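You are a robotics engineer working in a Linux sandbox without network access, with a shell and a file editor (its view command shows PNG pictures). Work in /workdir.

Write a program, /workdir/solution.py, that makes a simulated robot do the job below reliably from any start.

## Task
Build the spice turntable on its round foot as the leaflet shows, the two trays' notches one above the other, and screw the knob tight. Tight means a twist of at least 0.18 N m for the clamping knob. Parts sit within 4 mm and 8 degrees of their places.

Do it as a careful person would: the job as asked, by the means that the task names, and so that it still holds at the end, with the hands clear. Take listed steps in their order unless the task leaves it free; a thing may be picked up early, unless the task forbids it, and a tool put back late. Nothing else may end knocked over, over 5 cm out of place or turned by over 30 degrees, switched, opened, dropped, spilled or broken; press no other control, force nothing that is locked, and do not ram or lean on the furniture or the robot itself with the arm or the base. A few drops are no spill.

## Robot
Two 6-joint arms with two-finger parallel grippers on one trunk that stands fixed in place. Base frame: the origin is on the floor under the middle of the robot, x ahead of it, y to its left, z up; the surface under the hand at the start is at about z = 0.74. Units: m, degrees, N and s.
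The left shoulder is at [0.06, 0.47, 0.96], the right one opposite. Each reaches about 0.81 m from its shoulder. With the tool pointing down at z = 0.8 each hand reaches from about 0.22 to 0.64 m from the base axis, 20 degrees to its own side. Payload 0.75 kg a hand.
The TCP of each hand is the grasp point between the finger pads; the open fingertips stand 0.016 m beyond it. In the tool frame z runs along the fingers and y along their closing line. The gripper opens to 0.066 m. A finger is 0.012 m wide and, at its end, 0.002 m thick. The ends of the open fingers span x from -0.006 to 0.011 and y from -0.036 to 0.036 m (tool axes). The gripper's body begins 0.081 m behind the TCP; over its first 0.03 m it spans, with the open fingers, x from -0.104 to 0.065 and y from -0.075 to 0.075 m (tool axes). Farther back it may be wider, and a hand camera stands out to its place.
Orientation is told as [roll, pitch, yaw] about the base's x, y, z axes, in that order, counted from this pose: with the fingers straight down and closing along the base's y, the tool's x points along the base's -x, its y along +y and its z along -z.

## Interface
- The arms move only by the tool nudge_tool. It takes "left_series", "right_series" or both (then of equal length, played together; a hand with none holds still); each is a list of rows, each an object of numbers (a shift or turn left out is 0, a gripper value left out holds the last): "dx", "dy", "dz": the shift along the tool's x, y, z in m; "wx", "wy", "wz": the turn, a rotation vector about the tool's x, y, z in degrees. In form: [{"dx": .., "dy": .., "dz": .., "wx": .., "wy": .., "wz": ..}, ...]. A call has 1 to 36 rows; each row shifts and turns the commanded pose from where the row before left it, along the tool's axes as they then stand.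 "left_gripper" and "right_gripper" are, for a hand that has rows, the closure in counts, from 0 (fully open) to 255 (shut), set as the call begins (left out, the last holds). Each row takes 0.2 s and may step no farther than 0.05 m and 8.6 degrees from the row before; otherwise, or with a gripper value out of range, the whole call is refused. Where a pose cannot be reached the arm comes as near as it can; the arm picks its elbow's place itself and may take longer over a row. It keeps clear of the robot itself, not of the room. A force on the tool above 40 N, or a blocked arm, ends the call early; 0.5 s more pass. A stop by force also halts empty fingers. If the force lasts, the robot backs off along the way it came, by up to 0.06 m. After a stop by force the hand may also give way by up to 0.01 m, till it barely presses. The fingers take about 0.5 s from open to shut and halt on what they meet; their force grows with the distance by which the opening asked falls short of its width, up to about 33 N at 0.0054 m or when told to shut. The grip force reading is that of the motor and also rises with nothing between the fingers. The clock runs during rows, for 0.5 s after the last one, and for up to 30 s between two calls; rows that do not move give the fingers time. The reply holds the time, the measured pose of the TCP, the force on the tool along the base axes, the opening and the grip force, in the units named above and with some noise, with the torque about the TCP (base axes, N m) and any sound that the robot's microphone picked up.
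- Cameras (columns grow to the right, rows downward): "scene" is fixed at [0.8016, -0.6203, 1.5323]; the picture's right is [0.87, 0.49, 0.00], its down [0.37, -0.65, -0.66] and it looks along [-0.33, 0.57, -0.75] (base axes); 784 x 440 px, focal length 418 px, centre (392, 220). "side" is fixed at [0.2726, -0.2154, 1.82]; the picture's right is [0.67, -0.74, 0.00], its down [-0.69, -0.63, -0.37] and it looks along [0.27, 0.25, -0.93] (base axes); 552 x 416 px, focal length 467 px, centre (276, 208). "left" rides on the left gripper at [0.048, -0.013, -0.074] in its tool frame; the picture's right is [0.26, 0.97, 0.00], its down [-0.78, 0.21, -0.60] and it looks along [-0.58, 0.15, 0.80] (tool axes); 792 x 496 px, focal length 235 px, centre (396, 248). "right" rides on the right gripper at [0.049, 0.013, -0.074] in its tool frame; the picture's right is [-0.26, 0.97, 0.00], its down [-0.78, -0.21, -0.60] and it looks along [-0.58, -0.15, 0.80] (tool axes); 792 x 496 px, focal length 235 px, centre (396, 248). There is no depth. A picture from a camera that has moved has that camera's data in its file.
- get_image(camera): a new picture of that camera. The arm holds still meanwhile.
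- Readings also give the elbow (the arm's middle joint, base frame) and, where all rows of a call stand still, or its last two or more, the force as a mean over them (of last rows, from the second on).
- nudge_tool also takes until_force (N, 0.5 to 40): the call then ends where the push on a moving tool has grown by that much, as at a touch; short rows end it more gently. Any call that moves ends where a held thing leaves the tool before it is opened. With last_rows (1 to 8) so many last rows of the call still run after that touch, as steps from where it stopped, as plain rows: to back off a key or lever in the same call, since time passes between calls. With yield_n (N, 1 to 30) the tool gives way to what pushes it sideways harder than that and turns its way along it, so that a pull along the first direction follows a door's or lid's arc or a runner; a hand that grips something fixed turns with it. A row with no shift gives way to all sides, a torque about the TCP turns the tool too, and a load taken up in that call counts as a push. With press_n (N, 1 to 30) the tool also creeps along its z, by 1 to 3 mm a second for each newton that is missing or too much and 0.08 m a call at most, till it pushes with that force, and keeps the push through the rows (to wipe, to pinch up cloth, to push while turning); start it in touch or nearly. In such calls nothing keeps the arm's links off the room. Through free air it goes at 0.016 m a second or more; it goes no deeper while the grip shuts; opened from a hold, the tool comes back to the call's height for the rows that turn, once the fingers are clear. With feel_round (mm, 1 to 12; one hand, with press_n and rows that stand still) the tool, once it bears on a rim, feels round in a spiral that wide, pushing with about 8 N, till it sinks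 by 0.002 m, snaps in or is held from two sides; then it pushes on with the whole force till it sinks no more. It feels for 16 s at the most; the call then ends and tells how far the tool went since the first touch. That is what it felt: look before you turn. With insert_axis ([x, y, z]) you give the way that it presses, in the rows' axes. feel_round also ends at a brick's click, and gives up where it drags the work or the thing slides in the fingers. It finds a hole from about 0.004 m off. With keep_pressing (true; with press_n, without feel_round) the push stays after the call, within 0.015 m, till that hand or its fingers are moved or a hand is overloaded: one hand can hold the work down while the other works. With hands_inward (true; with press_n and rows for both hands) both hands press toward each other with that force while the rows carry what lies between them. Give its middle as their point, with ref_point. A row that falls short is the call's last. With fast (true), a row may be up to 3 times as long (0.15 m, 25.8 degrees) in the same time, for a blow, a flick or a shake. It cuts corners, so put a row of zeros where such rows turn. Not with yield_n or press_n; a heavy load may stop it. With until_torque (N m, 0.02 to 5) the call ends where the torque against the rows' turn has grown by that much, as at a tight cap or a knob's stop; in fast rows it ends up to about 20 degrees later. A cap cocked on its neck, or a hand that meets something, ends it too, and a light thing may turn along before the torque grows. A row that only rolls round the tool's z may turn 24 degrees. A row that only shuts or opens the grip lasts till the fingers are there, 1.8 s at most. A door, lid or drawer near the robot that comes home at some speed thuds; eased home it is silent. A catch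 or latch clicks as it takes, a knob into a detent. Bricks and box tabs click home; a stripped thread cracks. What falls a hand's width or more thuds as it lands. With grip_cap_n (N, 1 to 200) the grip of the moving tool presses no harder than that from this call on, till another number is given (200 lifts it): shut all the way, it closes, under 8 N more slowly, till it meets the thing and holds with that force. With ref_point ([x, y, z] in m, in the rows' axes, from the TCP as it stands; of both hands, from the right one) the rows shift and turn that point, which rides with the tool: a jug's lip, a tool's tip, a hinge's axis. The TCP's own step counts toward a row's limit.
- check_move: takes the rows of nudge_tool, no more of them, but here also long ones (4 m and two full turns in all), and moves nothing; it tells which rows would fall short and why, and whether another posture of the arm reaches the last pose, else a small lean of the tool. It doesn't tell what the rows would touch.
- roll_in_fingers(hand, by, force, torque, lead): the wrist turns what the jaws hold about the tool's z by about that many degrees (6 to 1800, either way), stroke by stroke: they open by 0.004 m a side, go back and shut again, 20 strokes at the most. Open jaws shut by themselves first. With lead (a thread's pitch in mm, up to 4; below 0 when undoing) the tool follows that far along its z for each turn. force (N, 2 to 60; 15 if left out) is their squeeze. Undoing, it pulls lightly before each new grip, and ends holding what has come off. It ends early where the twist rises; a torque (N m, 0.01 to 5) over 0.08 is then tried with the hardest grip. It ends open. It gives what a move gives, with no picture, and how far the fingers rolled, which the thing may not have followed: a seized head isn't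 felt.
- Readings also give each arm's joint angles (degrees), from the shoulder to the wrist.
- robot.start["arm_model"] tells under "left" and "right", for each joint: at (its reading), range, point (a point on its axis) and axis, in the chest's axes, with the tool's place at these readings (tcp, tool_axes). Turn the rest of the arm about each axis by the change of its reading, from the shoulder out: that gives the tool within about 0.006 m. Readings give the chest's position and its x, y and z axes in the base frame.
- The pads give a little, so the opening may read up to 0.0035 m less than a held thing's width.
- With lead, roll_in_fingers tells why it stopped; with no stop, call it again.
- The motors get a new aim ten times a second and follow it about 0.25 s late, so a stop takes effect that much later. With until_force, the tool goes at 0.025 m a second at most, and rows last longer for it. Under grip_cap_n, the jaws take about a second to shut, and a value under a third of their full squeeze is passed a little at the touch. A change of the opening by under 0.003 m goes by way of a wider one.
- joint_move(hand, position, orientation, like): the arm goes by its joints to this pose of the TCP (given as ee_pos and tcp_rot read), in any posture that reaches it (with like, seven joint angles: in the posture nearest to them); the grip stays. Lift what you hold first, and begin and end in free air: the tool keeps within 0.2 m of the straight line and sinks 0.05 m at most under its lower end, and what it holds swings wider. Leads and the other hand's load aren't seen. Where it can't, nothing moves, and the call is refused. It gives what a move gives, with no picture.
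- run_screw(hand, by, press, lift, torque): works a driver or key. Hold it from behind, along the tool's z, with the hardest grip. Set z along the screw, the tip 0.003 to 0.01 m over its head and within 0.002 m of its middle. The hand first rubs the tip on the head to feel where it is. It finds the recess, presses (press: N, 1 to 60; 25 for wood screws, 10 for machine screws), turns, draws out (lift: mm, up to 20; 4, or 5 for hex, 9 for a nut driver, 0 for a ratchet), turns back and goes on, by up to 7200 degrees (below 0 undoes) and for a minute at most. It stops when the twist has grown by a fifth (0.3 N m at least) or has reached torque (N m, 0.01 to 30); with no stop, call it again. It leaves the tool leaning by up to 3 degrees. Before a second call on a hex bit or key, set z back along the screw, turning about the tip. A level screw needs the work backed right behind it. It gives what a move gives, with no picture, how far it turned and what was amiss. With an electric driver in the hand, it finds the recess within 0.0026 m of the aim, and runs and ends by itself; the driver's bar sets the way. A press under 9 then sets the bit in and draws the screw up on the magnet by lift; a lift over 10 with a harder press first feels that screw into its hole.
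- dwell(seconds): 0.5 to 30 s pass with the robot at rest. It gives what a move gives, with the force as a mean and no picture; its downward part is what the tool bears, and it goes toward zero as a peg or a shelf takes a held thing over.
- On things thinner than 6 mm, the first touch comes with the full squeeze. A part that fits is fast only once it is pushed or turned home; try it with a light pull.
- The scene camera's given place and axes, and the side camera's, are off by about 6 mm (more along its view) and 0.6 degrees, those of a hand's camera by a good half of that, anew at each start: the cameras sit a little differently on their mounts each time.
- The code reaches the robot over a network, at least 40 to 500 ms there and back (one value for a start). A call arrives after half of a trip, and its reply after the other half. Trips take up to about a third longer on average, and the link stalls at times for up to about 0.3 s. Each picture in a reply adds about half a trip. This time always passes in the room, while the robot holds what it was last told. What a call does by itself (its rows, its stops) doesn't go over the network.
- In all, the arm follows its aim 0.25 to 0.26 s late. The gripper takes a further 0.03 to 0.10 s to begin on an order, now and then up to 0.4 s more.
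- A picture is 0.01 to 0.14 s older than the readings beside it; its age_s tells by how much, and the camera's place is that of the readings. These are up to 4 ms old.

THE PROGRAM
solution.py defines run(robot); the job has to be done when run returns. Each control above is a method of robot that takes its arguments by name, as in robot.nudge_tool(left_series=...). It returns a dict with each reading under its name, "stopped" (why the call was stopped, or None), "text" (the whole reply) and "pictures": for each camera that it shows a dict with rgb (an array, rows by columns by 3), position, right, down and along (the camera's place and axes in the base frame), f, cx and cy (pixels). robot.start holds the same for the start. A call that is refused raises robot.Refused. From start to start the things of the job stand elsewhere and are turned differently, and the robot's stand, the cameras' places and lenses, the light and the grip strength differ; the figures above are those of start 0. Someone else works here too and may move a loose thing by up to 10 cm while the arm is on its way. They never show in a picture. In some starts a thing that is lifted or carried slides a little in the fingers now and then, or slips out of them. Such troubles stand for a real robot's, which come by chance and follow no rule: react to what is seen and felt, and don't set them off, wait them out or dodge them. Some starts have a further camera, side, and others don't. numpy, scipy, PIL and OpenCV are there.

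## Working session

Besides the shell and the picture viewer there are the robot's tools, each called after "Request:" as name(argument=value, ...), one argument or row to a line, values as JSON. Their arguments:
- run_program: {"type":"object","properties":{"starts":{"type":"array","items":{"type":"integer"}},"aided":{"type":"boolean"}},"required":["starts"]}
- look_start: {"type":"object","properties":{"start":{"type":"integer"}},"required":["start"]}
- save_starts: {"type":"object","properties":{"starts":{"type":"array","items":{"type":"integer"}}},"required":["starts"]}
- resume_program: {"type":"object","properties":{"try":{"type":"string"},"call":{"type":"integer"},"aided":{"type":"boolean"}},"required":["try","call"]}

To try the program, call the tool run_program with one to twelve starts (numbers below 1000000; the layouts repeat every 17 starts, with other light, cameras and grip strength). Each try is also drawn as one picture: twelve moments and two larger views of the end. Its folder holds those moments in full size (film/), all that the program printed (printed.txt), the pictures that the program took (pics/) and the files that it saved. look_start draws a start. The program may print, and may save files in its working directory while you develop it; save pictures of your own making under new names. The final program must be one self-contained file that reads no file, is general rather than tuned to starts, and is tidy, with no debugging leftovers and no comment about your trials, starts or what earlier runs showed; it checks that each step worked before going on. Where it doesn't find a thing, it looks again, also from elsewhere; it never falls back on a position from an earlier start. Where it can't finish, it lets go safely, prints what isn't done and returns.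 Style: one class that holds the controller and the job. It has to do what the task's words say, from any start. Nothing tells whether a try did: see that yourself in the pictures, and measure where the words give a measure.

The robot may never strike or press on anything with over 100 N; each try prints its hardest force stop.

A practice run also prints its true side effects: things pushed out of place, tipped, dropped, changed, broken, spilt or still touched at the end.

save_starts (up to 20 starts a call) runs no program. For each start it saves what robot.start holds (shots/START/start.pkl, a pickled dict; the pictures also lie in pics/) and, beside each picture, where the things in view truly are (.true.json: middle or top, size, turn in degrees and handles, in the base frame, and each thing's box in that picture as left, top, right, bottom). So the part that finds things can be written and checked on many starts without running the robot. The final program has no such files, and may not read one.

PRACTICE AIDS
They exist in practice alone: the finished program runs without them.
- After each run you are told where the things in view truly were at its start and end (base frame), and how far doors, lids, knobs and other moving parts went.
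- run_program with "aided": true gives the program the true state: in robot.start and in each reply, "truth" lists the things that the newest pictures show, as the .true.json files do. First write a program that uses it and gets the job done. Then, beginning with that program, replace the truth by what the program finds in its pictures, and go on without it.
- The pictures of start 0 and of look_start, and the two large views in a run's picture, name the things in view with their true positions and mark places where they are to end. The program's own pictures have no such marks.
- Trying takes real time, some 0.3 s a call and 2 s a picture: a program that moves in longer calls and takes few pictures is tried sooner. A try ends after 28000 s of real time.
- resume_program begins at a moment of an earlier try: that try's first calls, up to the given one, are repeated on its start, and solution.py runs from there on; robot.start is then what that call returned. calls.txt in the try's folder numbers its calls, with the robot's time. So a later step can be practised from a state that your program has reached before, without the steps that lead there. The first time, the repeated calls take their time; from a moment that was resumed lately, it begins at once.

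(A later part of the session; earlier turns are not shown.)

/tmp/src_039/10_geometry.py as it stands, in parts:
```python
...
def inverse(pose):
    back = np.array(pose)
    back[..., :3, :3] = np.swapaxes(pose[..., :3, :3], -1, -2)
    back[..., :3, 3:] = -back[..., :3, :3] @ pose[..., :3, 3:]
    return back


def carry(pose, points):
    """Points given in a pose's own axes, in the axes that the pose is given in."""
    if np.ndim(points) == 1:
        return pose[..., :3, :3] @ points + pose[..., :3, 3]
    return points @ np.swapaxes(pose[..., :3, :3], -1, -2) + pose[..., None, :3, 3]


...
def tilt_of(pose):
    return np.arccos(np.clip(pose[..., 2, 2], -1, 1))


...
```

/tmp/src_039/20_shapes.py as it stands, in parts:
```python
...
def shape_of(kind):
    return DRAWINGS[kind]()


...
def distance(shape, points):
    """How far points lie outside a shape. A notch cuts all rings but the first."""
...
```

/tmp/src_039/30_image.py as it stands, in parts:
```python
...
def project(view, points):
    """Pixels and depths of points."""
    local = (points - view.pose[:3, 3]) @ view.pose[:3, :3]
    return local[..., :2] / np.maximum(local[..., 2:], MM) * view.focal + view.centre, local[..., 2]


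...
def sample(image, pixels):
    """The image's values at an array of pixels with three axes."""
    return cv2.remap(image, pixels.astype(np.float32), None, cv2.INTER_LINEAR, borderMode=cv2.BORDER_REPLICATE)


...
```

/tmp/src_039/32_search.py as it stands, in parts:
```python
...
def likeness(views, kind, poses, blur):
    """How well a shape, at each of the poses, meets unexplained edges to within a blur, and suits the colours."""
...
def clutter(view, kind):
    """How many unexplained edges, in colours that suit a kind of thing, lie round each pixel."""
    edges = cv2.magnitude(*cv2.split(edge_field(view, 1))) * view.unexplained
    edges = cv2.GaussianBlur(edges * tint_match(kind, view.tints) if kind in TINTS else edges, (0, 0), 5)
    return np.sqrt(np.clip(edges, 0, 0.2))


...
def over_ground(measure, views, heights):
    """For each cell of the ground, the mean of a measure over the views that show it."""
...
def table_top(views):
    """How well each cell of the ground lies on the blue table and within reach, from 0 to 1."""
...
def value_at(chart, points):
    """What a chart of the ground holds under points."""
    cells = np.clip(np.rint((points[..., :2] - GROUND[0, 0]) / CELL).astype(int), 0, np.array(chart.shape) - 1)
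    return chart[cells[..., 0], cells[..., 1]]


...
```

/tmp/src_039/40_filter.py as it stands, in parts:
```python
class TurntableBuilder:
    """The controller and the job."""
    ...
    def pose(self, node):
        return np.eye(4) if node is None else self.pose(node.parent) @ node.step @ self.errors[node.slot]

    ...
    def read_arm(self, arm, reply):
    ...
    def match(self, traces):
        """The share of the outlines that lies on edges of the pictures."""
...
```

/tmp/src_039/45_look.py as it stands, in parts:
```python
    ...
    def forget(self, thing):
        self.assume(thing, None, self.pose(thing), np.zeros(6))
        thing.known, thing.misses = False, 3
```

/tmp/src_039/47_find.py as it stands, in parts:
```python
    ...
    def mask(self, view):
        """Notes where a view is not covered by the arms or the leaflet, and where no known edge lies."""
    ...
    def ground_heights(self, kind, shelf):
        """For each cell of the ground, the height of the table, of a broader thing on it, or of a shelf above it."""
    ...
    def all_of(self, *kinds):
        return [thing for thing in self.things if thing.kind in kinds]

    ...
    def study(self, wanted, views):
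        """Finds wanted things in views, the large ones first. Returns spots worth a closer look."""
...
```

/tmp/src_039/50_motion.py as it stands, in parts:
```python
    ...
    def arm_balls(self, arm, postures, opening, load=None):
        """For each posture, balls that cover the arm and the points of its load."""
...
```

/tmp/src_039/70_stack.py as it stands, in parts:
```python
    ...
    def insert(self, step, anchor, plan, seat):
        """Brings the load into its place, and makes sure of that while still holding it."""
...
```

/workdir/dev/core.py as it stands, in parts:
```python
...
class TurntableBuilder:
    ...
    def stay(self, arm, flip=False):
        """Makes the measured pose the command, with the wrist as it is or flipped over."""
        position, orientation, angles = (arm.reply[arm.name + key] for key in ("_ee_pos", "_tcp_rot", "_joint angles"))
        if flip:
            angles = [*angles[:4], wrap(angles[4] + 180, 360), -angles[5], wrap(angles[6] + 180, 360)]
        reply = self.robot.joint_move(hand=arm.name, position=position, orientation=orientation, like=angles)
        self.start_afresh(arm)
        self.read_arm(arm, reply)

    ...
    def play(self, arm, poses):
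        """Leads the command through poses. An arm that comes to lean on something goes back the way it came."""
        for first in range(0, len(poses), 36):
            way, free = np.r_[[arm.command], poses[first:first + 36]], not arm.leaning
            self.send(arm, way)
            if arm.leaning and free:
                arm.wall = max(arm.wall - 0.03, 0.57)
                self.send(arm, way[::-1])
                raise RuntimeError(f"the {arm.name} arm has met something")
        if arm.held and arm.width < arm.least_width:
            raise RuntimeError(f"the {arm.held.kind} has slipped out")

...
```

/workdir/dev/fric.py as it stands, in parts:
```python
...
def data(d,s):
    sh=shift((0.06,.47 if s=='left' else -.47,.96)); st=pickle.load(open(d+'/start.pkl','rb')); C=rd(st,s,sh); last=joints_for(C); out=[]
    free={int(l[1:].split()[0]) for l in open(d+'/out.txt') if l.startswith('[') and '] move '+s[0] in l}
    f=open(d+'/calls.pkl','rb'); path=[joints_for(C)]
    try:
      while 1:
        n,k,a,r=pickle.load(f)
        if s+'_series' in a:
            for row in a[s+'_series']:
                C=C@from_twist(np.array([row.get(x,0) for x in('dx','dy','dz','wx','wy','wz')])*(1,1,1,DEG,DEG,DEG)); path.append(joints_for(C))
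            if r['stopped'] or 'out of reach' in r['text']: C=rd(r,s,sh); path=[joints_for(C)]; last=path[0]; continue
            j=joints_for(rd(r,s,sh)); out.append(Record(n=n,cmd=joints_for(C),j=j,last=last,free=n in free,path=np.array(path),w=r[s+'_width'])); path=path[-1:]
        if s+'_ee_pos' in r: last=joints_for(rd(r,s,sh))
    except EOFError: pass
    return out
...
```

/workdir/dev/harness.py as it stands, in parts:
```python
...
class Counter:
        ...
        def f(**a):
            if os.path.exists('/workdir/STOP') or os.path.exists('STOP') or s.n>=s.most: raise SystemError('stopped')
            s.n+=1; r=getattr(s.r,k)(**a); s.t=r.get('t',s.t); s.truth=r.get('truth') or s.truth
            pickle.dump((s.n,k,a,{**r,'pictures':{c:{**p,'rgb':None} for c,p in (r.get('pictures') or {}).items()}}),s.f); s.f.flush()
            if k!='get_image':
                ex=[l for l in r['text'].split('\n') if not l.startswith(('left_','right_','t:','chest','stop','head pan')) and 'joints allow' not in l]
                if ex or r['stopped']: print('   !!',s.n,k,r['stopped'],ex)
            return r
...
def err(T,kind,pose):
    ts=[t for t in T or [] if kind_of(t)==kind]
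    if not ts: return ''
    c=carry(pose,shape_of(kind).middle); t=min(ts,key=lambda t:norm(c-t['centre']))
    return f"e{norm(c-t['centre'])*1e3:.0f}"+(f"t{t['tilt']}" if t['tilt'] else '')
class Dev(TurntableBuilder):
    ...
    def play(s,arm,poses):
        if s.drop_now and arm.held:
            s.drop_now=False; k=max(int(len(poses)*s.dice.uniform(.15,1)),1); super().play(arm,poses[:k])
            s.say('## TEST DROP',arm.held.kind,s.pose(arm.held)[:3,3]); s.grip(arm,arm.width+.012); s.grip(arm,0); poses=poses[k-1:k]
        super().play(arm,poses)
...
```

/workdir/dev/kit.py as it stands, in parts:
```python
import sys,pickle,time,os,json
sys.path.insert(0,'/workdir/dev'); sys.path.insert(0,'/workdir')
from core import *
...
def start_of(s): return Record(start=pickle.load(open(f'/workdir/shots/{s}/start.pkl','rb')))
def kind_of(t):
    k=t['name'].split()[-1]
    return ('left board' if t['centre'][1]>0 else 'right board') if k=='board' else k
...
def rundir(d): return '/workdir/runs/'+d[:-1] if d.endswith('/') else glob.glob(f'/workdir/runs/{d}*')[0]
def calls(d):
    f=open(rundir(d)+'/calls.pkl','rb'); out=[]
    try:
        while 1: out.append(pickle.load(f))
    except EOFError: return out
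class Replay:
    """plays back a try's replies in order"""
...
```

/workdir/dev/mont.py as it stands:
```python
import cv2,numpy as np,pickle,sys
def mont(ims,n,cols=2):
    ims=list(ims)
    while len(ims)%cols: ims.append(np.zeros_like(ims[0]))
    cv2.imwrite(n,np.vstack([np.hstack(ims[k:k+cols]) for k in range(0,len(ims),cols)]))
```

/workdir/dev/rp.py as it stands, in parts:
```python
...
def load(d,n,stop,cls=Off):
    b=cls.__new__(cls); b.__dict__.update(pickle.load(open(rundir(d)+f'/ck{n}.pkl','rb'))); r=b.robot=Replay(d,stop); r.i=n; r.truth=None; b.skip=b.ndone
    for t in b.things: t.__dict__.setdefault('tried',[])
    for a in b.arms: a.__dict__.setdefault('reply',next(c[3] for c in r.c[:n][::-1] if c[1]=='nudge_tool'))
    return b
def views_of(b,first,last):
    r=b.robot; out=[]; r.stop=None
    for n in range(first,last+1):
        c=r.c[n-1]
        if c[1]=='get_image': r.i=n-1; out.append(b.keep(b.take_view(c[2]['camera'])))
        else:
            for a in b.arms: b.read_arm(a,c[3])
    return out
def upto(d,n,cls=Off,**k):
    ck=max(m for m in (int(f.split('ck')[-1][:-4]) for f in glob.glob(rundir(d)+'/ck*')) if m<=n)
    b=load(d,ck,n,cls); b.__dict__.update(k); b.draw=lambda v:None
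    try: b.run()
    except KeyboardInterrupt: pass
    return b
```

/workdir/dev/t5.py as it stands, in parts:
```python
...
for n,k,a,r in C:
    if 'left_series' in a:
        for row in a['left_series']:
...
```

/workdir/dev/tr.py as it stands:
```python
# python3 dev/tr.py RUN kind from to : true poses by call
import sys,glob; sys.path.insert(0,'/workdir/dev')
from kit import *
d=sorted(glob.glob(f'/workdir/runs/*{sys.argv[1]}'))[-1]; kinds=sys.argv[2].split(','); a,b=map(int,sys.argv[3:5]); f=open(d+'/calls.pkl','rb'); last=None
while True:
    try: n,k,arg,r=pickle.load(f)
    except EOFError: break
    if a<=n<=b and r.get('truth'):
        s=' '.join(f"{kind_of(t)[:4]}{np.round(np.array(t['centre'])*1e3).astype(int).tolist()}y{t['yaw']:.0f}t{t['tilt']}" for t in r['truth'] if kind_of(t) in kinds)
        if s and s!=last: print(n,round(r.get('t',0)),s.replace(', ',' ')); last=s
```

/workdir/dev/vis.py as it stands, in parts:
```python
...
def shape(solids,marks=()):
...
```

```bash
cd /workdir && export OMP_NUM_THREADS=1; W=230 ./l 039_start61 148 237 | grep -v "look\|  fit\|\] fit"; python3 dev/tr.py 039_start61 support 150 235 | tail -8
```

```text
[149] move l 4 by [-0 0 30] err [0.2 0.8 -0.6] 0.3 F [1.7 -2.1 -3.2] w 46.8
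[150] # lifted support True e4t1 T 1
 !! 151 nudge_tool stopped in row 20 (left hand): the held thing left the tool; the commanded pose is now the measured one ['heard: thud']
[151] ### TROUBLE the left arm was stopped in row 20 (left hand): the held thing left the tool; the commanded pose is now the measured one ['install', 'insert', 'thread', 'bring_over', 'bring_over', 'travel', 'drive', 'drive', 'pl
[152] push l 1 by [-0 -0 0] err [-1.7 2 -0.6] 0.2 F [3.1 -1.6 0.5] w 0.0
[153] push r 1 by [0 -0 0] err [0.2 0.1 0.1] 0.1 F [0 -0.4 0.1] w 65.5
[154] move l 13 by [-21.5 7.8 -139.8] err [-3.5 2.7 1] 0.4 F [0.1 -0.4 0.6] w 0.0
[157] move l 14 by [2.7 -5.2 0.1] err [-0.7 0.8 0.8] 0.2 F [-2.5 0.6 0] w 65.9
[160] ## study 1111 supp:MISSING
[161] move l 14 by [166.4 -188.8 192.5] err [-3.2 0.2 1.3] 0.6 F [-3.3 3.4 -1.4] w 65.9
[163] move l 9 by [-166.8 -0.2 -1.3] err [0.2 2.6 -0.9] 0.4 F [2.4 -3.6 0.7] w 65.9
[165] move l 15 by [239.8 247.4 0.9] err [-0.8 -2.6 0.5] 0.5 F [-3.2 0.2 -0.9] w 65.9
[167] move l 11 by [-209.2 32.6 -0.5] err [-0.2 0.6 -1.7] 0.4 F [2.9 -0.4 0.3] w 65.9
[169] move r 16 by [180 51.3 85.1] err [0.5 0.8 -1.7] 0.4 F [-2.3 -2.8 -1.7] w 65.5
[171] move r 9 by [-170.5 -0.8 1.7] err [1.8 -0.8 -0.7] 0.2 F [2.4 3 0.4] w 65.5
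[173] move r 15 by [238.2 -249.2 0.7] err [-1.8 3.5 -1.4] 0.8 F [-3.2 -0.1 -1.3] w 65.5
[175] move r 11 by [-208.2 -33.5 1.4] err [-0.1 -1 -1.5] 0.3 F [3.6 0.4 1] w 65.5
[178] ## study 11111011111111 supp:e4t63T62
[178] ## hand over support 6.8
[178] # take support left cost -1.0 lean -65 drop [0.22 0.3 0.75]
[179] move r 19 by [-40 228.9 -84.5] err [-0.1 -2 -1.3] 0.3 F [1.1 0.8 0.9] w 65.5
[181] move l 19 by [-114.1 -71.6 -222.2] err [3.6 -2.1 1.6] 0.2 F [0.9 -0.2 1.2] w 65.9
[183] move l 4 by [0.2 -12.3 -36.7] err [2.2 -0.7 1.3] 0.5 F [1.2 0.7 1] w 65.9
[184] move l 1 by [-2.2 0.7 -1.3] err [0.8 -0.3 -0.4] 0.3 F [0.2 0 0.7] w 65.9
 !! 186 nudge_tool None ["left hand out of reach, approached as far as the arm can: row 1 (row 1: the arm would meet the robot's body; short by 0.004 m and 0.0 degrees)"]
[187] ### TROUBLE the left arm has fallen short ['install', 'prepare', 'hand_over', 'hand_over', 'pick', 'take_hold', 'close_on', 'close_on', 'settle', 'glide', 'drive', 'drive', 'play', 'play', 'send', 'send']
[188] push l 1 by [-0 0 -0] err [-0.2 0.1 -0.1] 0.2 F [2.8 0.4 2.6] w 65.9
[189] push r 1 by [0 -0 0] err [0.1 -0 0] 0.1 F [2 1.4 0] w 65.5
[191] move l 3 by [8.6 25.4 22.5] err [-2.8 0.6 -1.2] 0.2 F [-1.1 -1.3 -1.2] w 65.9
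[191] ### TROUBLE there is no way to take the lower support ['install', 'prepare']
[192] push l 1 by [-0 0 0] err [0.8 1 -0.3] 0.3 F [1 1 -0.9] w 65.9
[193] push r 1 by [0 0 0] err [0 -0 -0] 0.0 F [0.5 0.6 -0.6] w 65.5
[195] move l 3 by [8.5 25.3 22.7] err [-0.5 -1.5 -0.7] 0.3 F [-0.4 -0.4 -1.7] w 65.9
[196] move l 28 by [-20.5 -60.3 78.4] err [-1.3 4.3 -1.3] 0.5 F [-0.7 -0.1 -2.4] w 65.9
[198] move l 13 by [-0.4 -7.1 -49.7] err [-1.2 -0.1 -0.1] 0.4 F [0.2 -0.5 1.8] w 65.9
[201] ## study 1111 supp:MISSING
[202] move l 16 by [258.1 -178.9 193.1] err [-2.4 -1.1 -3.9] 0.8 F [-2.7 3 -1.3] w 65.9
[204] move l 9 by [-167.6 1.1 3.9] err [0 2.4 0.6] 0.5 F [2.8 -3 1.1] w 65.9
[206] move l 15 by [240 247.6 -0.6] err [-1.9 -4.3 0.2] 0.6 F [-4 0.6 -0.1] w 65.9
[208] move l 11 by [-208.1 34.3 -0.2] err [1.3 0.1 0.7] 0.6 F [2.3 0.1 1.1] w 65.9
[210] move r 16 by [180.5 52.8 86.7] err [0.3 -0.2 0.6] 0.4 F [-2.3 -3.6 -2.4] w 65.5
[212] move r 9 by [-170.3 0.2 -0.6] err [2.1 -1.2 2] 0.5 F [3 3.8 1] w 65.5
[214] move r 15 by [237.9 -248.8 -2] err [-0.5 2.6 -2.8] 0.5 F [-2.6 -0.4 -1.2] w 65.5
[216] move r 11 by [-209.5 -32.6 2.8] err [-1.3 -0.1 0] 0.3 F [2.7 0.5 1.1] w 65.5
[219] ## study 11111011111111 supp:MISSING
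[220] move l 16 by [-122.8 -117 -129.1] err [1 2.9 0.5] 0.2 F [-0.4 -1 1.3] w 65.9
[222] move l 13 by [-2.9 -5.6 -51.7] err [0.8 0.4 0.4] 0.4 F [0.8 -0.9 1] w 65.9
[224] move l 13 by [1.8 8.2 8.2] err [0.4 1.2 0.1] 0.4 F [0.9 -1.4 -0.9] w 65.9
[226] move l 13 by [-2.3 -2.9 -0.1] err [-0.6 0.6 0.3] 0.2 F [1.1 -1.2 -0.7] w 65.9
[228] move r 14 by [-258.5 141.1 -72.5] err [2.7 -4 0.3] 0.7 F [0.5 3.1 0.8] w 65.5
 !! 230 nudge_tool None ['the right upper arm leant on something, up to 37 N', 'hardest press of base, trunk or arm so far: 37 N']
 !! 231 nudge_tool stopped in row 4 (right hand): the arm was blocked (upper arm on something outside); the commanded pose is now the measured one ['the right upper arm leant on something, up to 56 N', 'hardest press of base, trun
[231] ### TROUBLE the right arm was stopped in row 4 (right hand): the arm was blocked (upper arm on something outside); the commanded pose is now the measured one ['install', 'located', 'search', 'gather', 'travel', 'drive', 'dri
 !! 232 nudge_tool None ['the right upper arm leant on something, up to 11 N', 'hardest press of base, trunk or arm so far: 55 N']
[232] push l 1 by [-0 0 -0] err [-0.2 0.5 0.1] 0.1 F [-0.3 -0.1 0] w 65.9
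 !! 233 nudge_tool None ['the right upper arm leant on something, up to 7 N', 'hardest press of base, trunk or arm so far: 55 N']
[233] push r 1 by [0 0 0] err [-0.5 -1.5 -1.7] 0.3 F [1.1 3.2 0.7] w 65.5
 !! 234 nudge_tool None ["left hand out of reach, approached as far as the arm can: row 10 (row 10: the arm would meet the robot's body; short by 0.006 m and 3.0 degrees)", 'the right upper arm leant on something, up to 11 N', 'ha
[235] ### TROUBLE it found no way there; nothing moved ['install', 'located', 'search', 'gather', 'travel', 'drive', 'drive', 'play', 'play', 'send', 'send', 'stay', 'f', 'call', '_answer']
 !! 236 nudge_tool None ['the right upper arm leant on something, up to 10 N', 'hardest press of base, trunk or arm so far: 55 N']
[236] push l 1 by [-0 0 -0] err [53.7 -5.4 5.5] 27.1 F [-2.8 0.5 0.2] w 65.9
 !! 237 nudge_tool None ['the right upper arm leant on something, up to 10 N', 'hardest press of base, trunk or arm so far: 55 N']
[237] push r 1 by [0 0 -0] err [-0.6 -0.5 -0.9] 0.3 F [0.2 3.4 -0.6] w 65.5
150 0 supp[328 316 783]y178t1 supp[273 -383 753]y-30t0
151 249 supp[216 286 760]y3t62 supp[273 -383 753]y-30t0
152 250 supp[215 285 760]y3t63 supp[273 -383 753]y-30t0
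```

View /workdir/runs/039_start61/film.png

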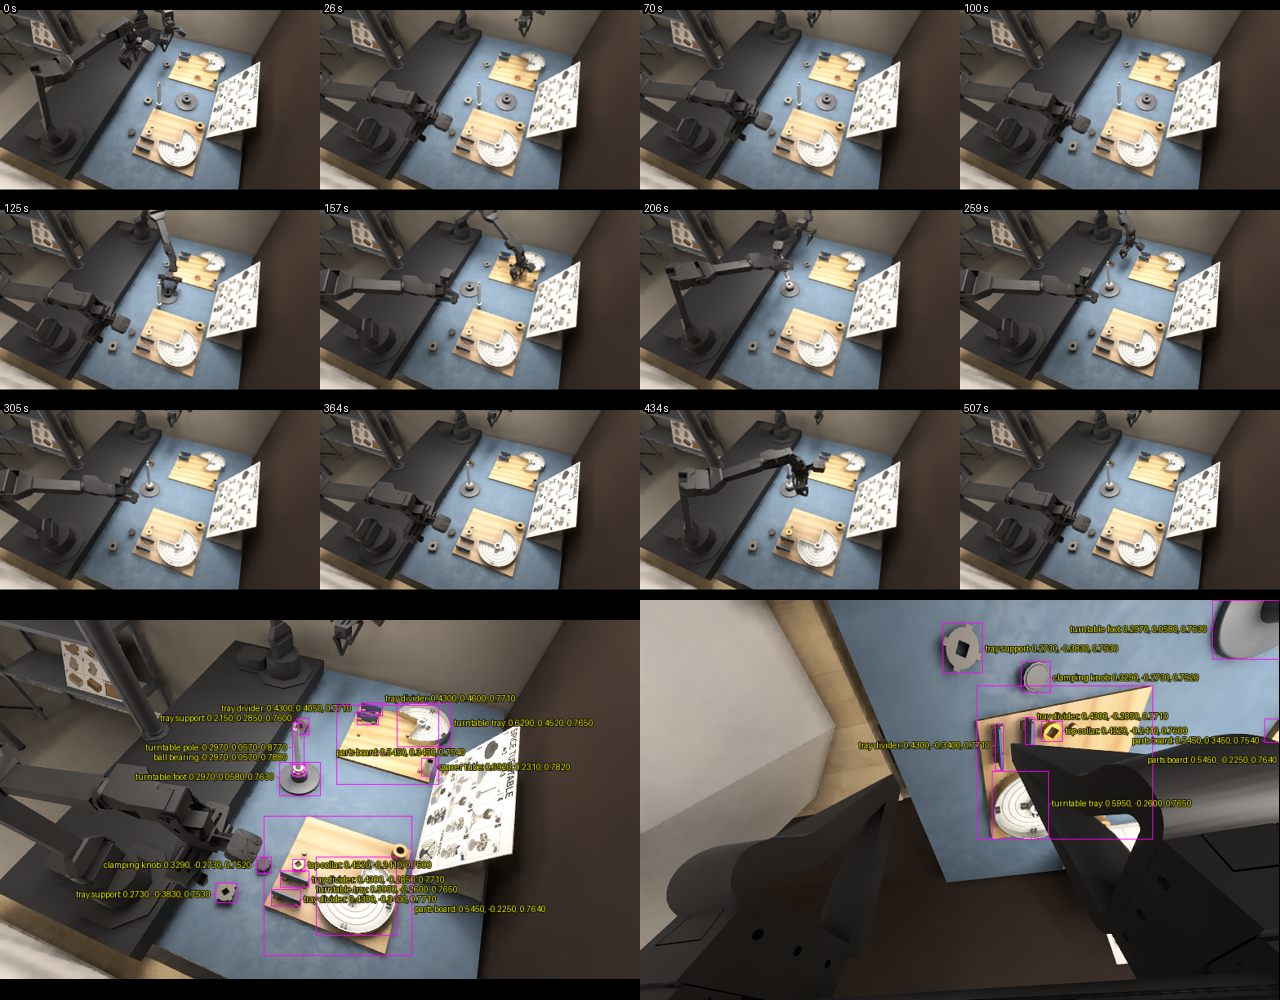

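```bash
cd /workdir && export OMP_NUM_THREADS=1; cat > /tmp/body.py <<'E'
import sys,glob,re; sys.path.insert(0,'/workdir/dev')
from kit import *
b=TurntableBuilder(start_of(0)); low=[]
for d in sorted(glob.glob('/workdir/runs/0[23]*')):
    if not os.path.exists(d+'/calls.pkl'): continue
    try: C=calls(os.path.basename(d)+'/')
    except Exception as e: continue
    m={'left':0,'right':0}
    for n,k,a,r in C:
        if k!='nudge_tool': continue
        for arm in b.arms:
            m[arm.name]=min(m[arm.name],r[arm.name+'_joint angles'][1])
            L=[l for l in r['text'].split('\n') if arm.name in l and ("robot's body" in l or 'upper arm leant' in l and arm.name+'_series' in a)]
            if L:
                b.read_arm(arm,r); B=b.arm_balls(arm,arm.joints[None],arm.width)[0]; st=b.all_of('stand')[0]
                g=distance(st.shape,carry(inverse(b.pose(st)),B[:,:3]))-B[:,3]; i=g.argmin()
                print(os.path.basename(d),n,arm.name[0],len(a.get(arm.name+'_series',[])),np.round(r[arm.name+'_joint angles']),b.pose(arm.hand)[:3,3],'gap',round(g[i]*1e3),np.round(carry(inverse(b.pose(arm.hand)),B[i,:3])*1e3),re.sub('.*can: ','',L[0])[:14])
    low.append((min(m.values()),os.path.basename(d),m))
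print(sorted(low)[:12])
E
python3 /tmp/body.py | sed 's/  */ /g; s/\. / /g' | cut -c1-900
```

```text
037_start37 110 l 4 [ 59 40 0 109 144 30 -162.] [ 0.29 -0.03 0.78] gap 28 [ 14 -60 -97.] row 3 (row 3: 
039_start61 186 l 3 [ 4 25 0 146 68 55 6.] [0.23 0.3 0.79] gap 11 [ 18 56 -30.] row 1 (row 1: 
039_start61 230 r 14 [ 71 -34 0 142 9 71 -49.] [ 0.09 -0.3 0.95] gap 99 [ 8 -35 16.] the right uppe
039_start61 231 r 14 [ 72 -34 0 142 8 72 -44.] [ 0.09 -0.3 0.95] gap 99 [ 8 -35 16.] the right uppe
039_start61 233 r 1 [ 72 -34 0 142 9 71 -45.] [ 0.09 -0.3 0.95] gap 97 [ 8 -35 16.] the right uppe
039_start61 234 l 16 [ 22 -37 0 152 8 71 -47.] [0.16 0.4 0.91] gap 60 [ 8 33 16.] row 10 (row 10
039_start61 237 r 1 [ 72 -34 0 142 9 71 -45.] [ 0.09 -0.3 0.95] gap 96 [ 8 -35 16.] the right uppe
039_start61 252 r 20 [41 24 0 60 -6 79 22.] [ 0.47 -0.13 1.05] gap 336 [ 274 -108 -257.] the right uppe
039_start61 270 l 22 [ 44 -43 0 144 -8 101 126.] [0.12 0.45 0.98] gap 123 [ 8 -35 16.] row 16 (row 16
039_start61 276 l 35 [ 39 -46 0 144 -4 100 78.] [0.12 0.44 0.98] gap 124 [ -1 -35 16.] row 10 (row 10
039_start61 282 l 36 [ 12 -50 0 145 10 99 57.] [0.11 0.43 0.98] gap 129 [ -1 -35 16.] row 22 (row 22
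[(-49.7, '039_start61', {'left': -49.7, 'right': -34.3}), (-27.5, '039_start57', {'left': -13.8, 'right': -27.5}), (-25.2, '035_start39', {'left': -13.8, 'right': -25.2}), (-21.4, '039_start62', {'left': -13.9, 'right': -21.4}), (-20.6, '035_start37', {'left': -20.6, 'right': -13.9}), (-18.3, '034_start35', {'left': -14.2, 'right': -18.3}), (-18.2, '020_start8', {'left': -15.3, 'right': -18.2}), (-16.9, '033_start22', {'left': -16.9, 'right': -14.1}), (-16.5, '037_start65', {'left': -13.7, 'right': -16.5}), (-15.6, '039_start59', {'left': -13.4, 'right': -15.6}), (-15.1, '039_start53', {'left': -13.6, 'right': -15.1}), (-14.7, '021_start8', {'left': -14.7, 'right': -10.6})]
```

```bash
cd /workdir && export OMP_NUM_THREADS=1; cat > /tmp/drops.py <<'E'
import sys,glob,re; sys.path.insert(0,'/workdir/dev')
from kit import *
for d in sorted(glob.glob('/workdir/runs/0[23]*')):
    if not os.path.exists(d+'/calls.pkl') or not os.path.exists(d+'/out.txt'): continue
    try: C=calls(os.path.basename(d)+'/')
    except Exception as e: continue
    kind=None; test=-9; last=-9
    for l in open(d+'/out.txt'):
        m=re.match(r'\[(\d+) ',l)
        if not m: continue
        n=int(m[1])
        if '# take' in l: kind=l.split('# take ')[1].split()[0]
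        if 'TEST DROP' in l: test=n
        if 'TROUBLE' in l and ('left the tool' in l or 'slipped out' in l) and n>last+3:
            last=n; r=C[n-1][3]; arm='left' if 'left_series' in C[n-1][2] else 'right'
            before=[t['centre'] for c in C[max(n-25,0):n-3] for t in c[3].get('truth') or [] if kind_of(t)==kind]
            aft=[t for c in C[n:n+22] for t in c[3].get('truth') or [] if kind_of(t)==kind and (not before or norm(np.subtract(before,t['centre']),axis=1).min()>.003)]
            print(os.path.basename(d)[:3],d.split('start')[1],n,'TEST' if n-test<5 else 'real',kind,np.round(r[arm+'_ee_pos'],2),'->',aft and (np.round(aft[min(3,len(aft)-1)]['centre'],2),aft[min(3,len(aft)-1)]['tilt']),'lift' if "'lift'" in l else '')
E
python3 /tmp/drops.py | sed 's/  */ /g; s/array//' | cut -c1-200
```

```text
034 35 518 real divider [ 0.48 -0.26 0.93] -> (([ 0.45, -0.31, 0.76]), 67) 
034 36 83 real foot [ 0.42 -0.02 0.79] -> (([ 0.46, -0. , 0.76]), 0) 
034 36 123 real foot [ 0.43 -0. 0.8 ] -> (([ 0.49, -0.02, 0.76]), 0) 
034 36 154 real foot [ 0.36 -0.01 0.8 ] -> (([ 0.41, -0.01, 0.76]), 0) 
034 41 421 real divider [0.52 0.34 0.89] -> (([0.49, 0.44, 0.77]), 0) 
034 46 74 real foot [0.37 0.02 0.8 ] -> (([0.42, 0.03, 0.76]), 0) 
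035 38 147 TEST pole [ 0.35 -0.06 0.96] -> (([0.36, 0.03, 0.75]), 93) 
035 38 239 TEST tray [0.38 0.04 1.06] -> (([0.32, 0.02, 0.77]), 7) 
035 38 256 real tray [0.32 0.03 0.82] -> (([0.36, 0.02, 1.05]), 0) lift
035 38 336 TEST divider [ 0.44 -0.2 0.88] -> (([ 0.28, -0.22, 0.76]), 180) 
035 38 579 TEST divider [ 0.25 -0. 1.12] -> (([0.18, 0. , 0.85]), 93) 
037 36 128 real bearing [0.31 0.26 0.8 ] -> (([ 0.3 , -0.01, 0.83]), 11) 
037 36 347 real tube [0.41 0.13 0.99] -> (([0.49, 0.2 , 0.77]), 90) 
037 37 439 real divider [0.53 0.19 1.05] -> (([0.63, 0.23, 0.75]), 90) 
037 58 39 real knob [0.43 0.01 0.8 ] -> (([0.46, 0.01, 0.78]), 0) 
039 59 363 real divider [ 0.48 -0.34 0.82] -> [] lift
039 61 151 real support [0.34 0.3 1. ] -> (([0.22, 0.28, 0.76]), 63) 
039 62 100 real tube [0.54 0.23 0.83] -> (([0.57, 0.17, 0.76]), 103) 
039 66 479 real collar [ 0.44 -0.15 1.03] -> (([ 0.48, -0.22, 0.76]), 0) 
```

```bash
cd /workdir && cat dev/rp.py; sed -n 40,60p dev/kit.py; ls runs/039_start61/o0[12]* | tail -8; python3 - <<'E'
import sys; sys.path.insert(0,'/workdir/dev')
from kit import *
R=Replay('039_start61/')
mont([cv2.resize(cv2.imread(R.files[n])[::-1,::-1],(640,400)) for n in (182,185,197,199)],'/workdir/v/m.jpg',2)
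E
```

```text
# offline replay from a checkpoint: b=load('033_start22',374,stop)
import sys; sys.path.insert(0,'/workdir/dev')
from kit import *
import harness
class Off(harness.Dev):
    def say(s,*a):
        if s.loud: print(f'[{s.robot.i}]',*a)
    def take_in(s,v): return TurntableBuilder.take_in(s,v)
    def note_done(s,name):
        if s.skip: s.skip-=1
def load(d,n,stop,cls=Off):
    b=cls.__new__(cls); b.__dict__.update(pickle.load(open(rundir(d)+f'/ck{n}.pkl','rb'))); r=b.robot=Replay(d,stop); r.i=n; r.truth=None; b.skip=b.ndone
    for t in b.things: t.__dict__.setdefault('tried',[])
    for a in b.arms: a.__dict__.setdefault('reply',next(c[3] for c in r.c[:n][::-1] if c[1]=='nudge_tool'))
    return b
def views_of(b,first,last):
    r=b.robot; out=[]; r.stop=None
    for n in range(first,last+1):
        c=r.c[n-1]
        if c[1]=='get_image': r.i=n-1; out.append(b.keep(b.take_view(c[2]['camera'])))
        else:
            for a in b.arms: b.read_arm(a,c[3])
    return out
def upto(d,n,cls=Off,**k):
    ck=max(m for m in (int(f.split('ck')[-1][:-4]) for f in glob.glob(rundir(d)+'/ck*')) if m<=n)
    b=load(d,ck,n,cls); b.__dict__.update(k); b.draw=lambda v:None
    try: b.run()
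    except KeyboardInterrupt: pass
    return b
    def reply(s,n):
        n,kk,aa,r=s.c[n-1]
        if kk=='get_image': r={**r,'pictures':{aa['camera']:{**r['pictures'][aa['camera']],'rgb':cv2.imread(s.files[n])[...,::-1]}}}
        return r
    def __getattr__(s,k):
        def f(**a):
            if s.i==s.stop: raise KeyboardInterrupt
            assert s.c[s.i][1]==k,(s.c[s.i][:2],k); s.i+=1; return s.reply(s.i)
        return f

def hook(b):
    import core
    core.print=lambda *a: b.note_trouble(a[1]) if a[0]=='Trouble:' else b.note_done(a[1]) if a[0]=='Done:' else print(*a)
runs/039_start61/o0133.jpg
runs/039_start61/o0136.jpg
runs/039_start61/o0137.jpg
runs/039_start61/o0142.jpg
runs/039_start61/o0145.jpg
runs/039_start61/o0150.jpg
runs/039_start61/o0182.jpg
runs/039_start61/o0185.jpg
```

View /workdir/v/m.jpg

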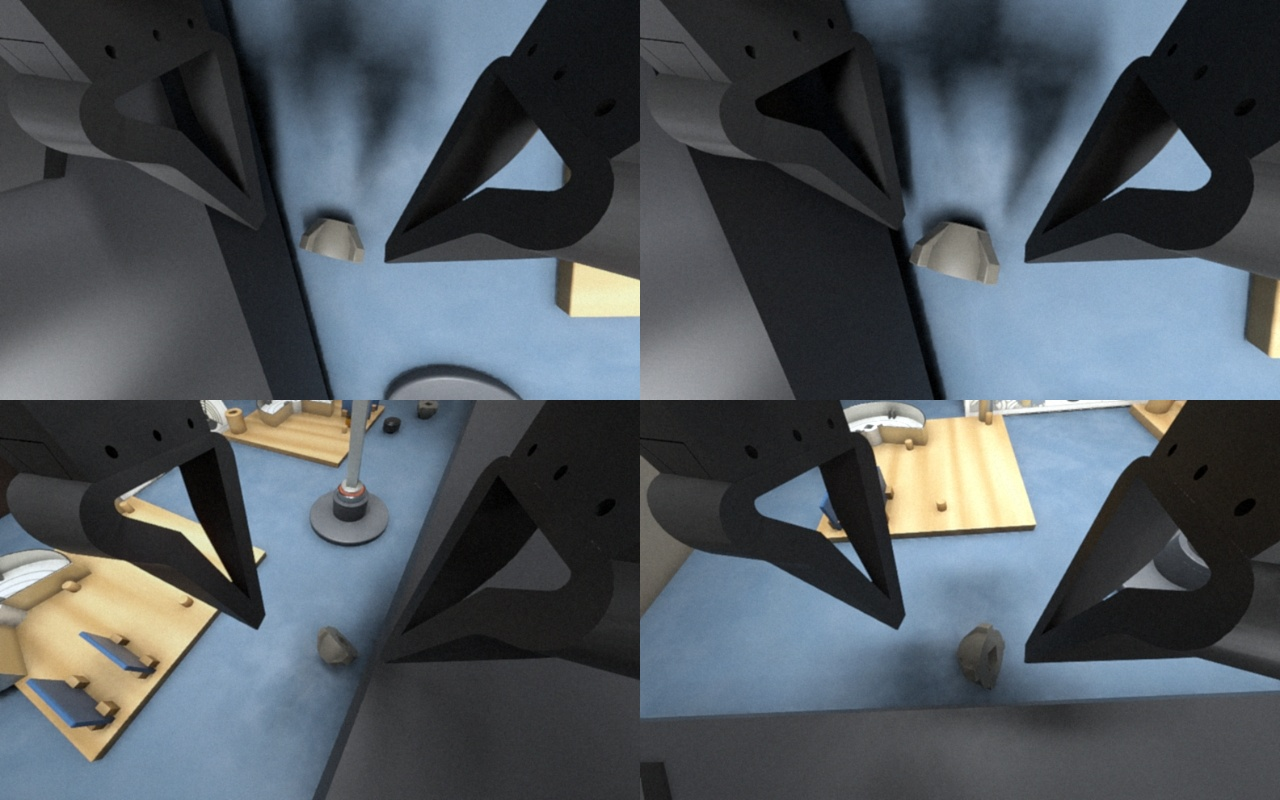

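```bash
cd /workdir && export OMP_NUM_THREADS=1; cat > /tmp/r61.py <<'E'
import sys; sys.path.insert(0,'/workdir/dev')
from rp import *
class D(Off):
    def try_out(s,t,pose,dev,views,need):
        q=super().try_out(t,pose,dev,views,need)
        if s.robot.i>190: print(s.robot.i,t.kind,carry(pose,t.shape.middle),round(tilt_of(pose)/DEG),'->',carry(s.pose(t),t.shape.middle),round(tilt_of(s.pose(t))/DEG),round(q,2),need,t.known,likeness(views,t.kind,pose[None],MM))
        return q
b=upto('039_start61/',201,D)
print([(t.kind,carry(b.pose(t),t.shape.middle),t.known) for t in b.all_of('support','stand')])
E
python3 /tmp/r61.py 2>&1 | tail -22 | sed 's/array//g; s/, dtype=float32//g'; sed -n 1,134p src/32_search.py
```

```text
Done: calibration
Done: foot
Done: bearing
Done: pole
Done: lower support
Done: lower tray
Done: first divider
Done: second divider
Done: tube
Done: upper support
Done: upper tray
Done: third divider
Done: fourth divider
Done: collar
Done: turning the notch to a hand
Done: knob
Done: tightening the knob
Done: straightening the pole
[('stand', ([-0.06,  0.  ,  0.79]), True), ('support', ([0.33, 0.31, 0.75]), True), ('support', ([ 0.28, -0.38,  0.75]), True)]
# ---------------------------------------------------------------- searching pictures for a shape

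SIGHTS = thin_out(unit(np.random.default_rng(0).normal(size=(4000, 3))), 150)
CELL = 0.004
GROUND = np.stack(np.meshgrid(np.arange(0.06, 0.95, CELL), np.arange(-0.62, 0.7, CELL), indexing="ij"), 2)
# The means and the spreads of the small parts' tints. A divider's face is lighter when it lies flat.
TINTS = {
    "divider": [((-0.45, -0.1, -0.03), (0.2, 0.16, 0.025)), ((0.33, -0.2, -0.01), (0.13, 0.14, 0.025))],
    "pole": [((0.15, 0.36, 0.01), (0.25, 0.1, 0.02))], "support": [((-0.1, 0.35, 0.0), (0.22, 0.07, 0.015))],
    "tube": [((-0.05, 0.5, 0.015), (0.25, 0.3, 0.025))], "knob": [((-0.6, 0.28, -0.02), (0.3, 0.08, 0.015))],
    "bearing": [((0.0, 0.55, -0.05), (0.22, 0.3, 0.022))], "collar": [((-0.2, 1.0, 0.2), (0.4, 0.28, 0.07))],
}


@lru_cache(None)
def sketch(kind, sight, count=40):
    """Points on a shape's edges as it shows from one of the sights, then points a little farther along."""
    shape = shape_of(kind)
    eye = shape.middle + 0.7 * SIGHTS[sight]
    edges, rim = showing_edges(shape, eye)
    points, steps = shape.start[edges] + shape.step[edges] / 2, shape.step[edges]
    weights = norm(np.cross(steps, SIGHTS[sight]), axis=1) * (1 + rim[edges]) * ~hidden(eye, points, [(shape, np.eye(4))])
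    which = np.searchsorted(np.cumsum(weights), (np.arange(count) + 0.5) / count * weights.sum())
    return np.r_[points[which], points[which] + MM * unit(steps[which])].astype(np.float32)


def tints(view):
    """Each pixel's lightness, warmth and greenness against the table's colour."""
    pixels, depth = project(view, np.dstack([GROUND, np.full(GROUND.shape[:2], TABLE)]))
    colours = sample(view.image, pixels)[in_picture(view, pixels, depth) & (sample(view.uncovered, pixels) > 0.9)]
    colours = colours[colours[:, 2] > colours[:, 0]]
    table = np.median(colours, 0) if len(colours) > 50 else np.float32([105, 125, 142])
    red, green, blue = np.log((cv2.GaussianBlur(view.image, (0, 0), 1) + 10) / (table + 10)).transpose(2, 0, 1)
    return np.dstack([green, red - blue, green - (red + blue) / 2])


def tint_match(kind, values):
    """How well tints suit a kind of part, from 0 to 1."""
    near = 1 / (1 + np.min([np.square(values - mean) @ (1 / 12 / spread ** 2) for mean, spread in np.float32(TINTS[kind])], 0))
    return near * near * near


def presence(shape, sights):
    """How broad a shape shows along sights given in its own axes. Edge on, it would pass for any straight line."""
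    sides = 1 / np.ptp(shape.points, axis=0)
    return np.minimum(np.abs(unit(sights)) @ unit(sides) / 0.5, 1) ** 2


def likeness(views, kind, poses, blur):
    """How well a shape, at each of the poses, meets unexplained edges to within a blur, and suits the colours."""
    shape = shape_of(kind)
    middles = carry(poses, shape.middle)
    scores, colours, weights = np.zeros((3, len(poses)))
    for view in views:
        pixels, depth = project(view, middles)
        shown = in_picture(view, pixels, depth - 0.02)
        if not shown.any():
            continue
        scale = 2 ** int(np.clip(np.log2(blur * view.focal / np.median(depth[shown])), 0, 4))
        field = edge_field(view, scale)
        rays = np.einsum("ij,ijk->ik", view.pose[:3, 3] - middles[shown], poses[shown, :3, :3])
        sights, which = np.unique(np.argmax(rays @ SIGHTS.T, 1), return_inverse=True)
        local = carry(np.float32(inverse(view.pose) @ poses[shown]), np.array([sketch(kind, s) for s in sights])[which])
        local = local[..., :2] / np.maximum(local[..., 2:], MM) * np.float32(view.focal) + np.float32(view.centre)
        first, second = np.split(local, 2, 1)
        met = np.einsum("ijk,ijk->ij", sample(field, (first + 0.5) / scale - 0.5), -doubled(unit(second - first)))
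        weight, score = np.sqrt(view.focal / np.maximum(depth[shown], 0.15) * MM), np.mean(met * sample(view.unexplained, first), 1)
        seen = weight * sample(view.uncovered, first[:, ::3]).mean(1)
        if kind in TINTS:
            inside = sample(view.tints, 0.72 * first[:, ::3] + 0.28 * pixels[shown, None])
            score *= 0.15 + tint_match(kind, inside).mean(1)
            colours[shown] += seen * tint_match(kind, inside.mean(1))
        scores[shown] += weight * score * presence(shape, rays)
        weights[shown] += seen
    return scores / (weights + 1), colours / (weights + 1e-6)


def clutter(view, kind):
    """How many unexplained edges, in colours that suit a kind of thing, lie round each pixel."""
    edges = cv2.magnitude(*cv2.split(edge_field(view, 1))) * view.unexplained
    edges = cv2.GaussianBlur(edges * tint_match(kind, view.tints) if kind in TINTS else edges, (0, 0), 5)
    return np.sqrt(np.clip(edges, 0, 0.2))


def blue(view):
    return np.float32(view.image[..., 2] > view.image[..., 0] + 3)


def wood(view):
    return np.clip((view.image[..., 0] - view.image[..., 2] - 20) / 40, 0, 1)


def over_ground(measure, views, heights):
    """For each cell of the ground, the mean of a measure over the views that show it."""
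    total = count = 0
    for view in views:
        pixels, depth = project(view, np.dstack([GROUND, heights + 0.012]))
        shown = in_picture(view, pixels, depth) * sample(view.uncovered, pixels)
        total, count = total + shown * sample(measure(view), pixels), count + shown
    return total / (count + 0.5)


def table_top(views):
    """How well each cell of the ground lies on the blue table and within reach, from 0 to 1."""
    cells = np.uint8(over_ground(blue, views, np.full(GROUND.shape[:2], TABLE - 0.012)) > 0.45)
    cells = cv2.findNonZero(cv2.erode(cells, np.ones((7, 7))))
    top = np.float32(np.hypot(GROUND[..., 0] - 0.06, np.abs(GROUND[..., 1]) - 0.47) < 0.8) * (GROUND[..., 0] > STAND_EDGE + 0.01)
    if cells is not None:
        top *= cv2.fillConvexPoly(np.zeros_like(top), cv2.convexHull(cells), 1)
    return cv2.GaussianBlur(top, (0, 0), 0.025 / CELL, borderType=cv2.BORDER_CONSTANT) ** 3


def value_at(chart, points):
    """What a chart of the ground holds under points."""
    cells = np.clip(np.rint((points[..., :2] - GROUND[0, 0]) / CELL).astype(int), 0, np.array(chart.shape) - 1)
    return chart[cells[..., 0], cells[..., 1]]


def at_rest(shape, poses, heights):
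    """The poses, raised or lowered till the shape touches the ground."""
    points = carry(poses, shape.points)
    return shift(np.outer((value_at(heights, points) - points[..., 2]).max(1), Z)) @ poses


def leaders(shape, poses, scores, apart, count):
    """The best of the poses that lie apart from each other or, for a broad shape, are turned differently."""
    mark = shape.middle + X * shape.breadth / 2 * (shape.breadth > 0.1)
    marks, scores, chosen = carry(poses, mark), scores.copy(), []
    while len(chosen) < count and np.isfinite(scores.max()):
        chosen.append(scores.argmax())
        scores[norm(marks - marks[chosen[-1]], axis=1) < apart] = -np.inf
    return chosen
```

```bash
cd /workdir && export OMP_NUM_THREADS=1; sed -i 's/b.skip=b.ndone$/b.skip=b.ndone; hook(b)/' dev/rp.py; python3 /tmp/r61.py 2>&1 | tail -22 | sed 's/array//g; s/, dtype=float32//g'
```

```text
    ~~~~~~~~~~^^^^^^^^^^^^^^^^^^^^^^^^^^^^^^^^^^^^^^^^^^^^^^^^^^^^^^^^^^^^^^^^^^^^^^^^^
  File "/workdir/dev/harness.py", line 51, in drive
    want=s.tool_at(arm,path[-1]); p0=s.pose(arm.hand); super().drive(arm,path,free); M=s.pose(arm.hand)
                                                       ~~~~~~~~~~~~~^^^^^^^^^^^^^^^
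  File "/workdir/dev/core.py", line 1429, in drive
    self.play(arm, np.concatenate([between(a, b, n + 2)[1:] for a, b, n in zip(poses, poses[1:], cuts)]))
    ~~~~~~~~~^^^^^^^^^^^^^^^^^^^^^^^^^^^^^^^^^^^^^^^^^^^^^^^^^^^^^^^^^^^^^^^^^^^^^^^^^^^^^^^^^^^^^^^^^^^^
  File "/workdir/dev/harness.py", line 67, in play
    super().play(arm,poses)
    ~~~~~~~~~~~~^^^^^^^^^^^
  File "/workdir/dev/core.py", line 1410, in play
    self.send(arm, way)
    ~~~~~~~~~^^^^^^^^^^
  File "/workdir/dev/harness.py", line 34, in send
    def send(s,*a,**k): s.flush(); return super().send(*a,**k)
                                          ~~~~~~~~~~~~^^^^^^^^
  File "/workdir/dev/core.py", line 1376, in send
    reply = self.robot.nudge_tool(**{arm.name + "_series": rows}, **more)
  File "/workdir/dev/kit.py", line 47, in f
    assert s.c[s.i][1]==k,(s.c[s.i][:2],k); s.i+=1; return s.reply(s.i)
           ^^^^^^^^^^^^^^
AssertionError: ((162, 'get_image'), 'nudge_tool')
```

```bash
cd /workdir && export OMP_NUM_THREADS=1; cat > dev/refind.py <<'E'
# python3 dev/refind.py RUN kind first last : search for one part in the given calls' views
import sys; sys.path.insert(0,'/workdir/dev')
from rp import *
class D(Off):
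    def try_out(s,t,pose,dev,views,need):
        q=super().try_out(t,pose,dev,views,need)
        if s.verbose: print(' ',t.kind,carry(pose,t.shape.middle),round(tilt_of(pose)/DEG),'->',round(tilt_of(s.pose(t))/DEG),round(q,2),t.known,np.ravel(likeness(views,t.kind,pose[None],MM)))
        return q
def refind(d,kind,first,last,verbose=False):
    d+='/'; ck=max(m for m in (int(f.split('ck')[-1][:-4]) for f in glob.glob(rundir(d)+'/ck*')) if m<=first)
    b=load(d,ck,None,D); b.verbose=verbose; T=[t for c in b.robot.c[first:last+12] for t in c[3].get('truth') or [] if kind_of(t)==kind]
    th=max((t for t in b.all_of(kind) if not t.built),key=lambda t:min(norm(carry(b.pose(t),t.shape.middle)-u['centre']) for u in T))
    b.forget(th); th.dropped=True; V=views_of(b,first,last); TurntableBuilder.study(b,[th],V)
    print(d,kind,first,last,harness.err(T,kind,b.pose(th))+' T%d'%(tilt_of(b.pose(th))/DEG) if th.known else 'MISSING'); return b,V
if __name__=='__main__': refind(sys.argv[1],sys.argv[2],int(sys.argv[3]),int(sys.argv[4]),len(sys.argv)>5)
E
python3 dev/refind.py 039_start61 support 196 201 v; python3 dev/refind.py 039_start61 support 154 160 v
```

```text
  support [0.22 0.28 0.75] 0 -> 0 0.29 False [0.04 0.32]
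  support [ 0.29 -0.39  0.75] 0 -> 0 0.66 False [0.02 0.27]
  support [0.33 0.31 0.75] 0 -> 0 0.09 False [0.   0.03]
  support [ 0.53 -0.27  0.79] 107 -> 107 0.31 False [0.12 0.61]
  support [ 0.56 -0.27  0.79] 108 -> 108 0.28 False [0.11 0.66]
  support [0.13 0.61 0.86] 87 -> 87 0.33 False [0.11 0.75]
039_start61/ support 196 201 MISSING
  support [0.22 0.28 0.75] 0 -> 0 0.25 False [0.06 0.63]
  support [0.62 0.46 0.77] 0 -> 0 0.28 False [0.03 0.48]
  support [0.33 0.31 0.75] 0 -> 0 0.06 False [-0.    0.03]
  support [0.22 0.29 0.76] 63 -> 63 0.71 False [0.14 0.66]
  support [0.22 0.29 0.76] 63 -> 63 0.72 True [0.15 0.66]
039_start61/ support 154 160 e4t63 T62
```

```bash
cd /workdir && export OMP_NUM_THREADS=1; cat > /tmp/a.py <<'E'
import sys; sys.path.insert(0,'/workdir/dev')
from refind import *
b,V=refind('039_start61','support',154,160); P=[b.pose(t) for t in b.all_of('support') if b.pose(t)[1,3]>0][0]
ims=[]
for a in ((154,160),(196,201)):
    b,V=refind('039_start61','support',*a)
    for t in b.all_of('support'):
        if b.pose(t)[1,3]>0: t.known=False
    for v in V: b.mask(v)
    A=table_top(V); c=carry(P,shape_of('support').middle); H=b.ground_heights('support',None)
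    ch=cv2.GaussianBlur(over_ground(lambda v:clutter(v,'support'),V,H)*A,(0,0),2)**4
    print('area',value_at(A,c),'chance',ch[norm(GROUND-c[:2],axis=2)<.02].sum()/ch.sum(),[(v.name,np.ravel(likeness([v],'support',P[None],MM)),sample(v.tints,project(v,c[None])[0])) for v in V])
    ims+=[A,(ch/ch.max())**.25]
cv2.imwrite('/workdir/v/m.jpg',np.vstack([np.hstack(ims[:2]),np.hstack(ims[2:])])*255)
E
python3 /tmp/a.py | sed 's/array//g; s/, dtype=float32//g'
```

```text
039_start61/ support 154 160 e4t63 T62
039_start61/ support 154 160 e4t63 T62Traceback (most recent call last):
  File "/tmp/a.py", line 12, in <module>
    print('area',value_at(A,c),'chance',ch[norm(GROUND-c[:2],axis=2)<.02].sum()/ch.sum(),[(v.name,np.ravel(likeness([v],'support',P[None],MM)),sample(v.tints,project(v,c[None])[0])) for v in V])
                                                                                                                                               ~~~~~~^^^^^^^^^^^^^^^^^^^^^^^^^^^^^^^
  File "/workdir/dev/core.py", line 411, in sample
    return cv2.remap(image, pixels.astype(np.float32), None, cv2.INTER_LINEAR, borderMode=cv2.BORDER_REPLICATE)
           ~~~~~~~~~^^^^^^^^^^^^^^^^^^^^^^^^^^^^^^^^^^^^^^^^^^^^^^^^^^^^^^^^^^^^^^^^^^^^^^^^^^^^^^^^^^^^^^^^^^^
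cv2.error: OpenCV(4.12.0) /io/opencv/modules/imgproc/src/imgwarp.cpp:1821: error: (-215:Assertion failed) ((map1.type() == CV_32FC2 || map1.type() == CV_16SC2) && map2.empty()) || (map1.type() == CV_32FC1 && map2.type() == CV_32FC1) in function 'remap'
```

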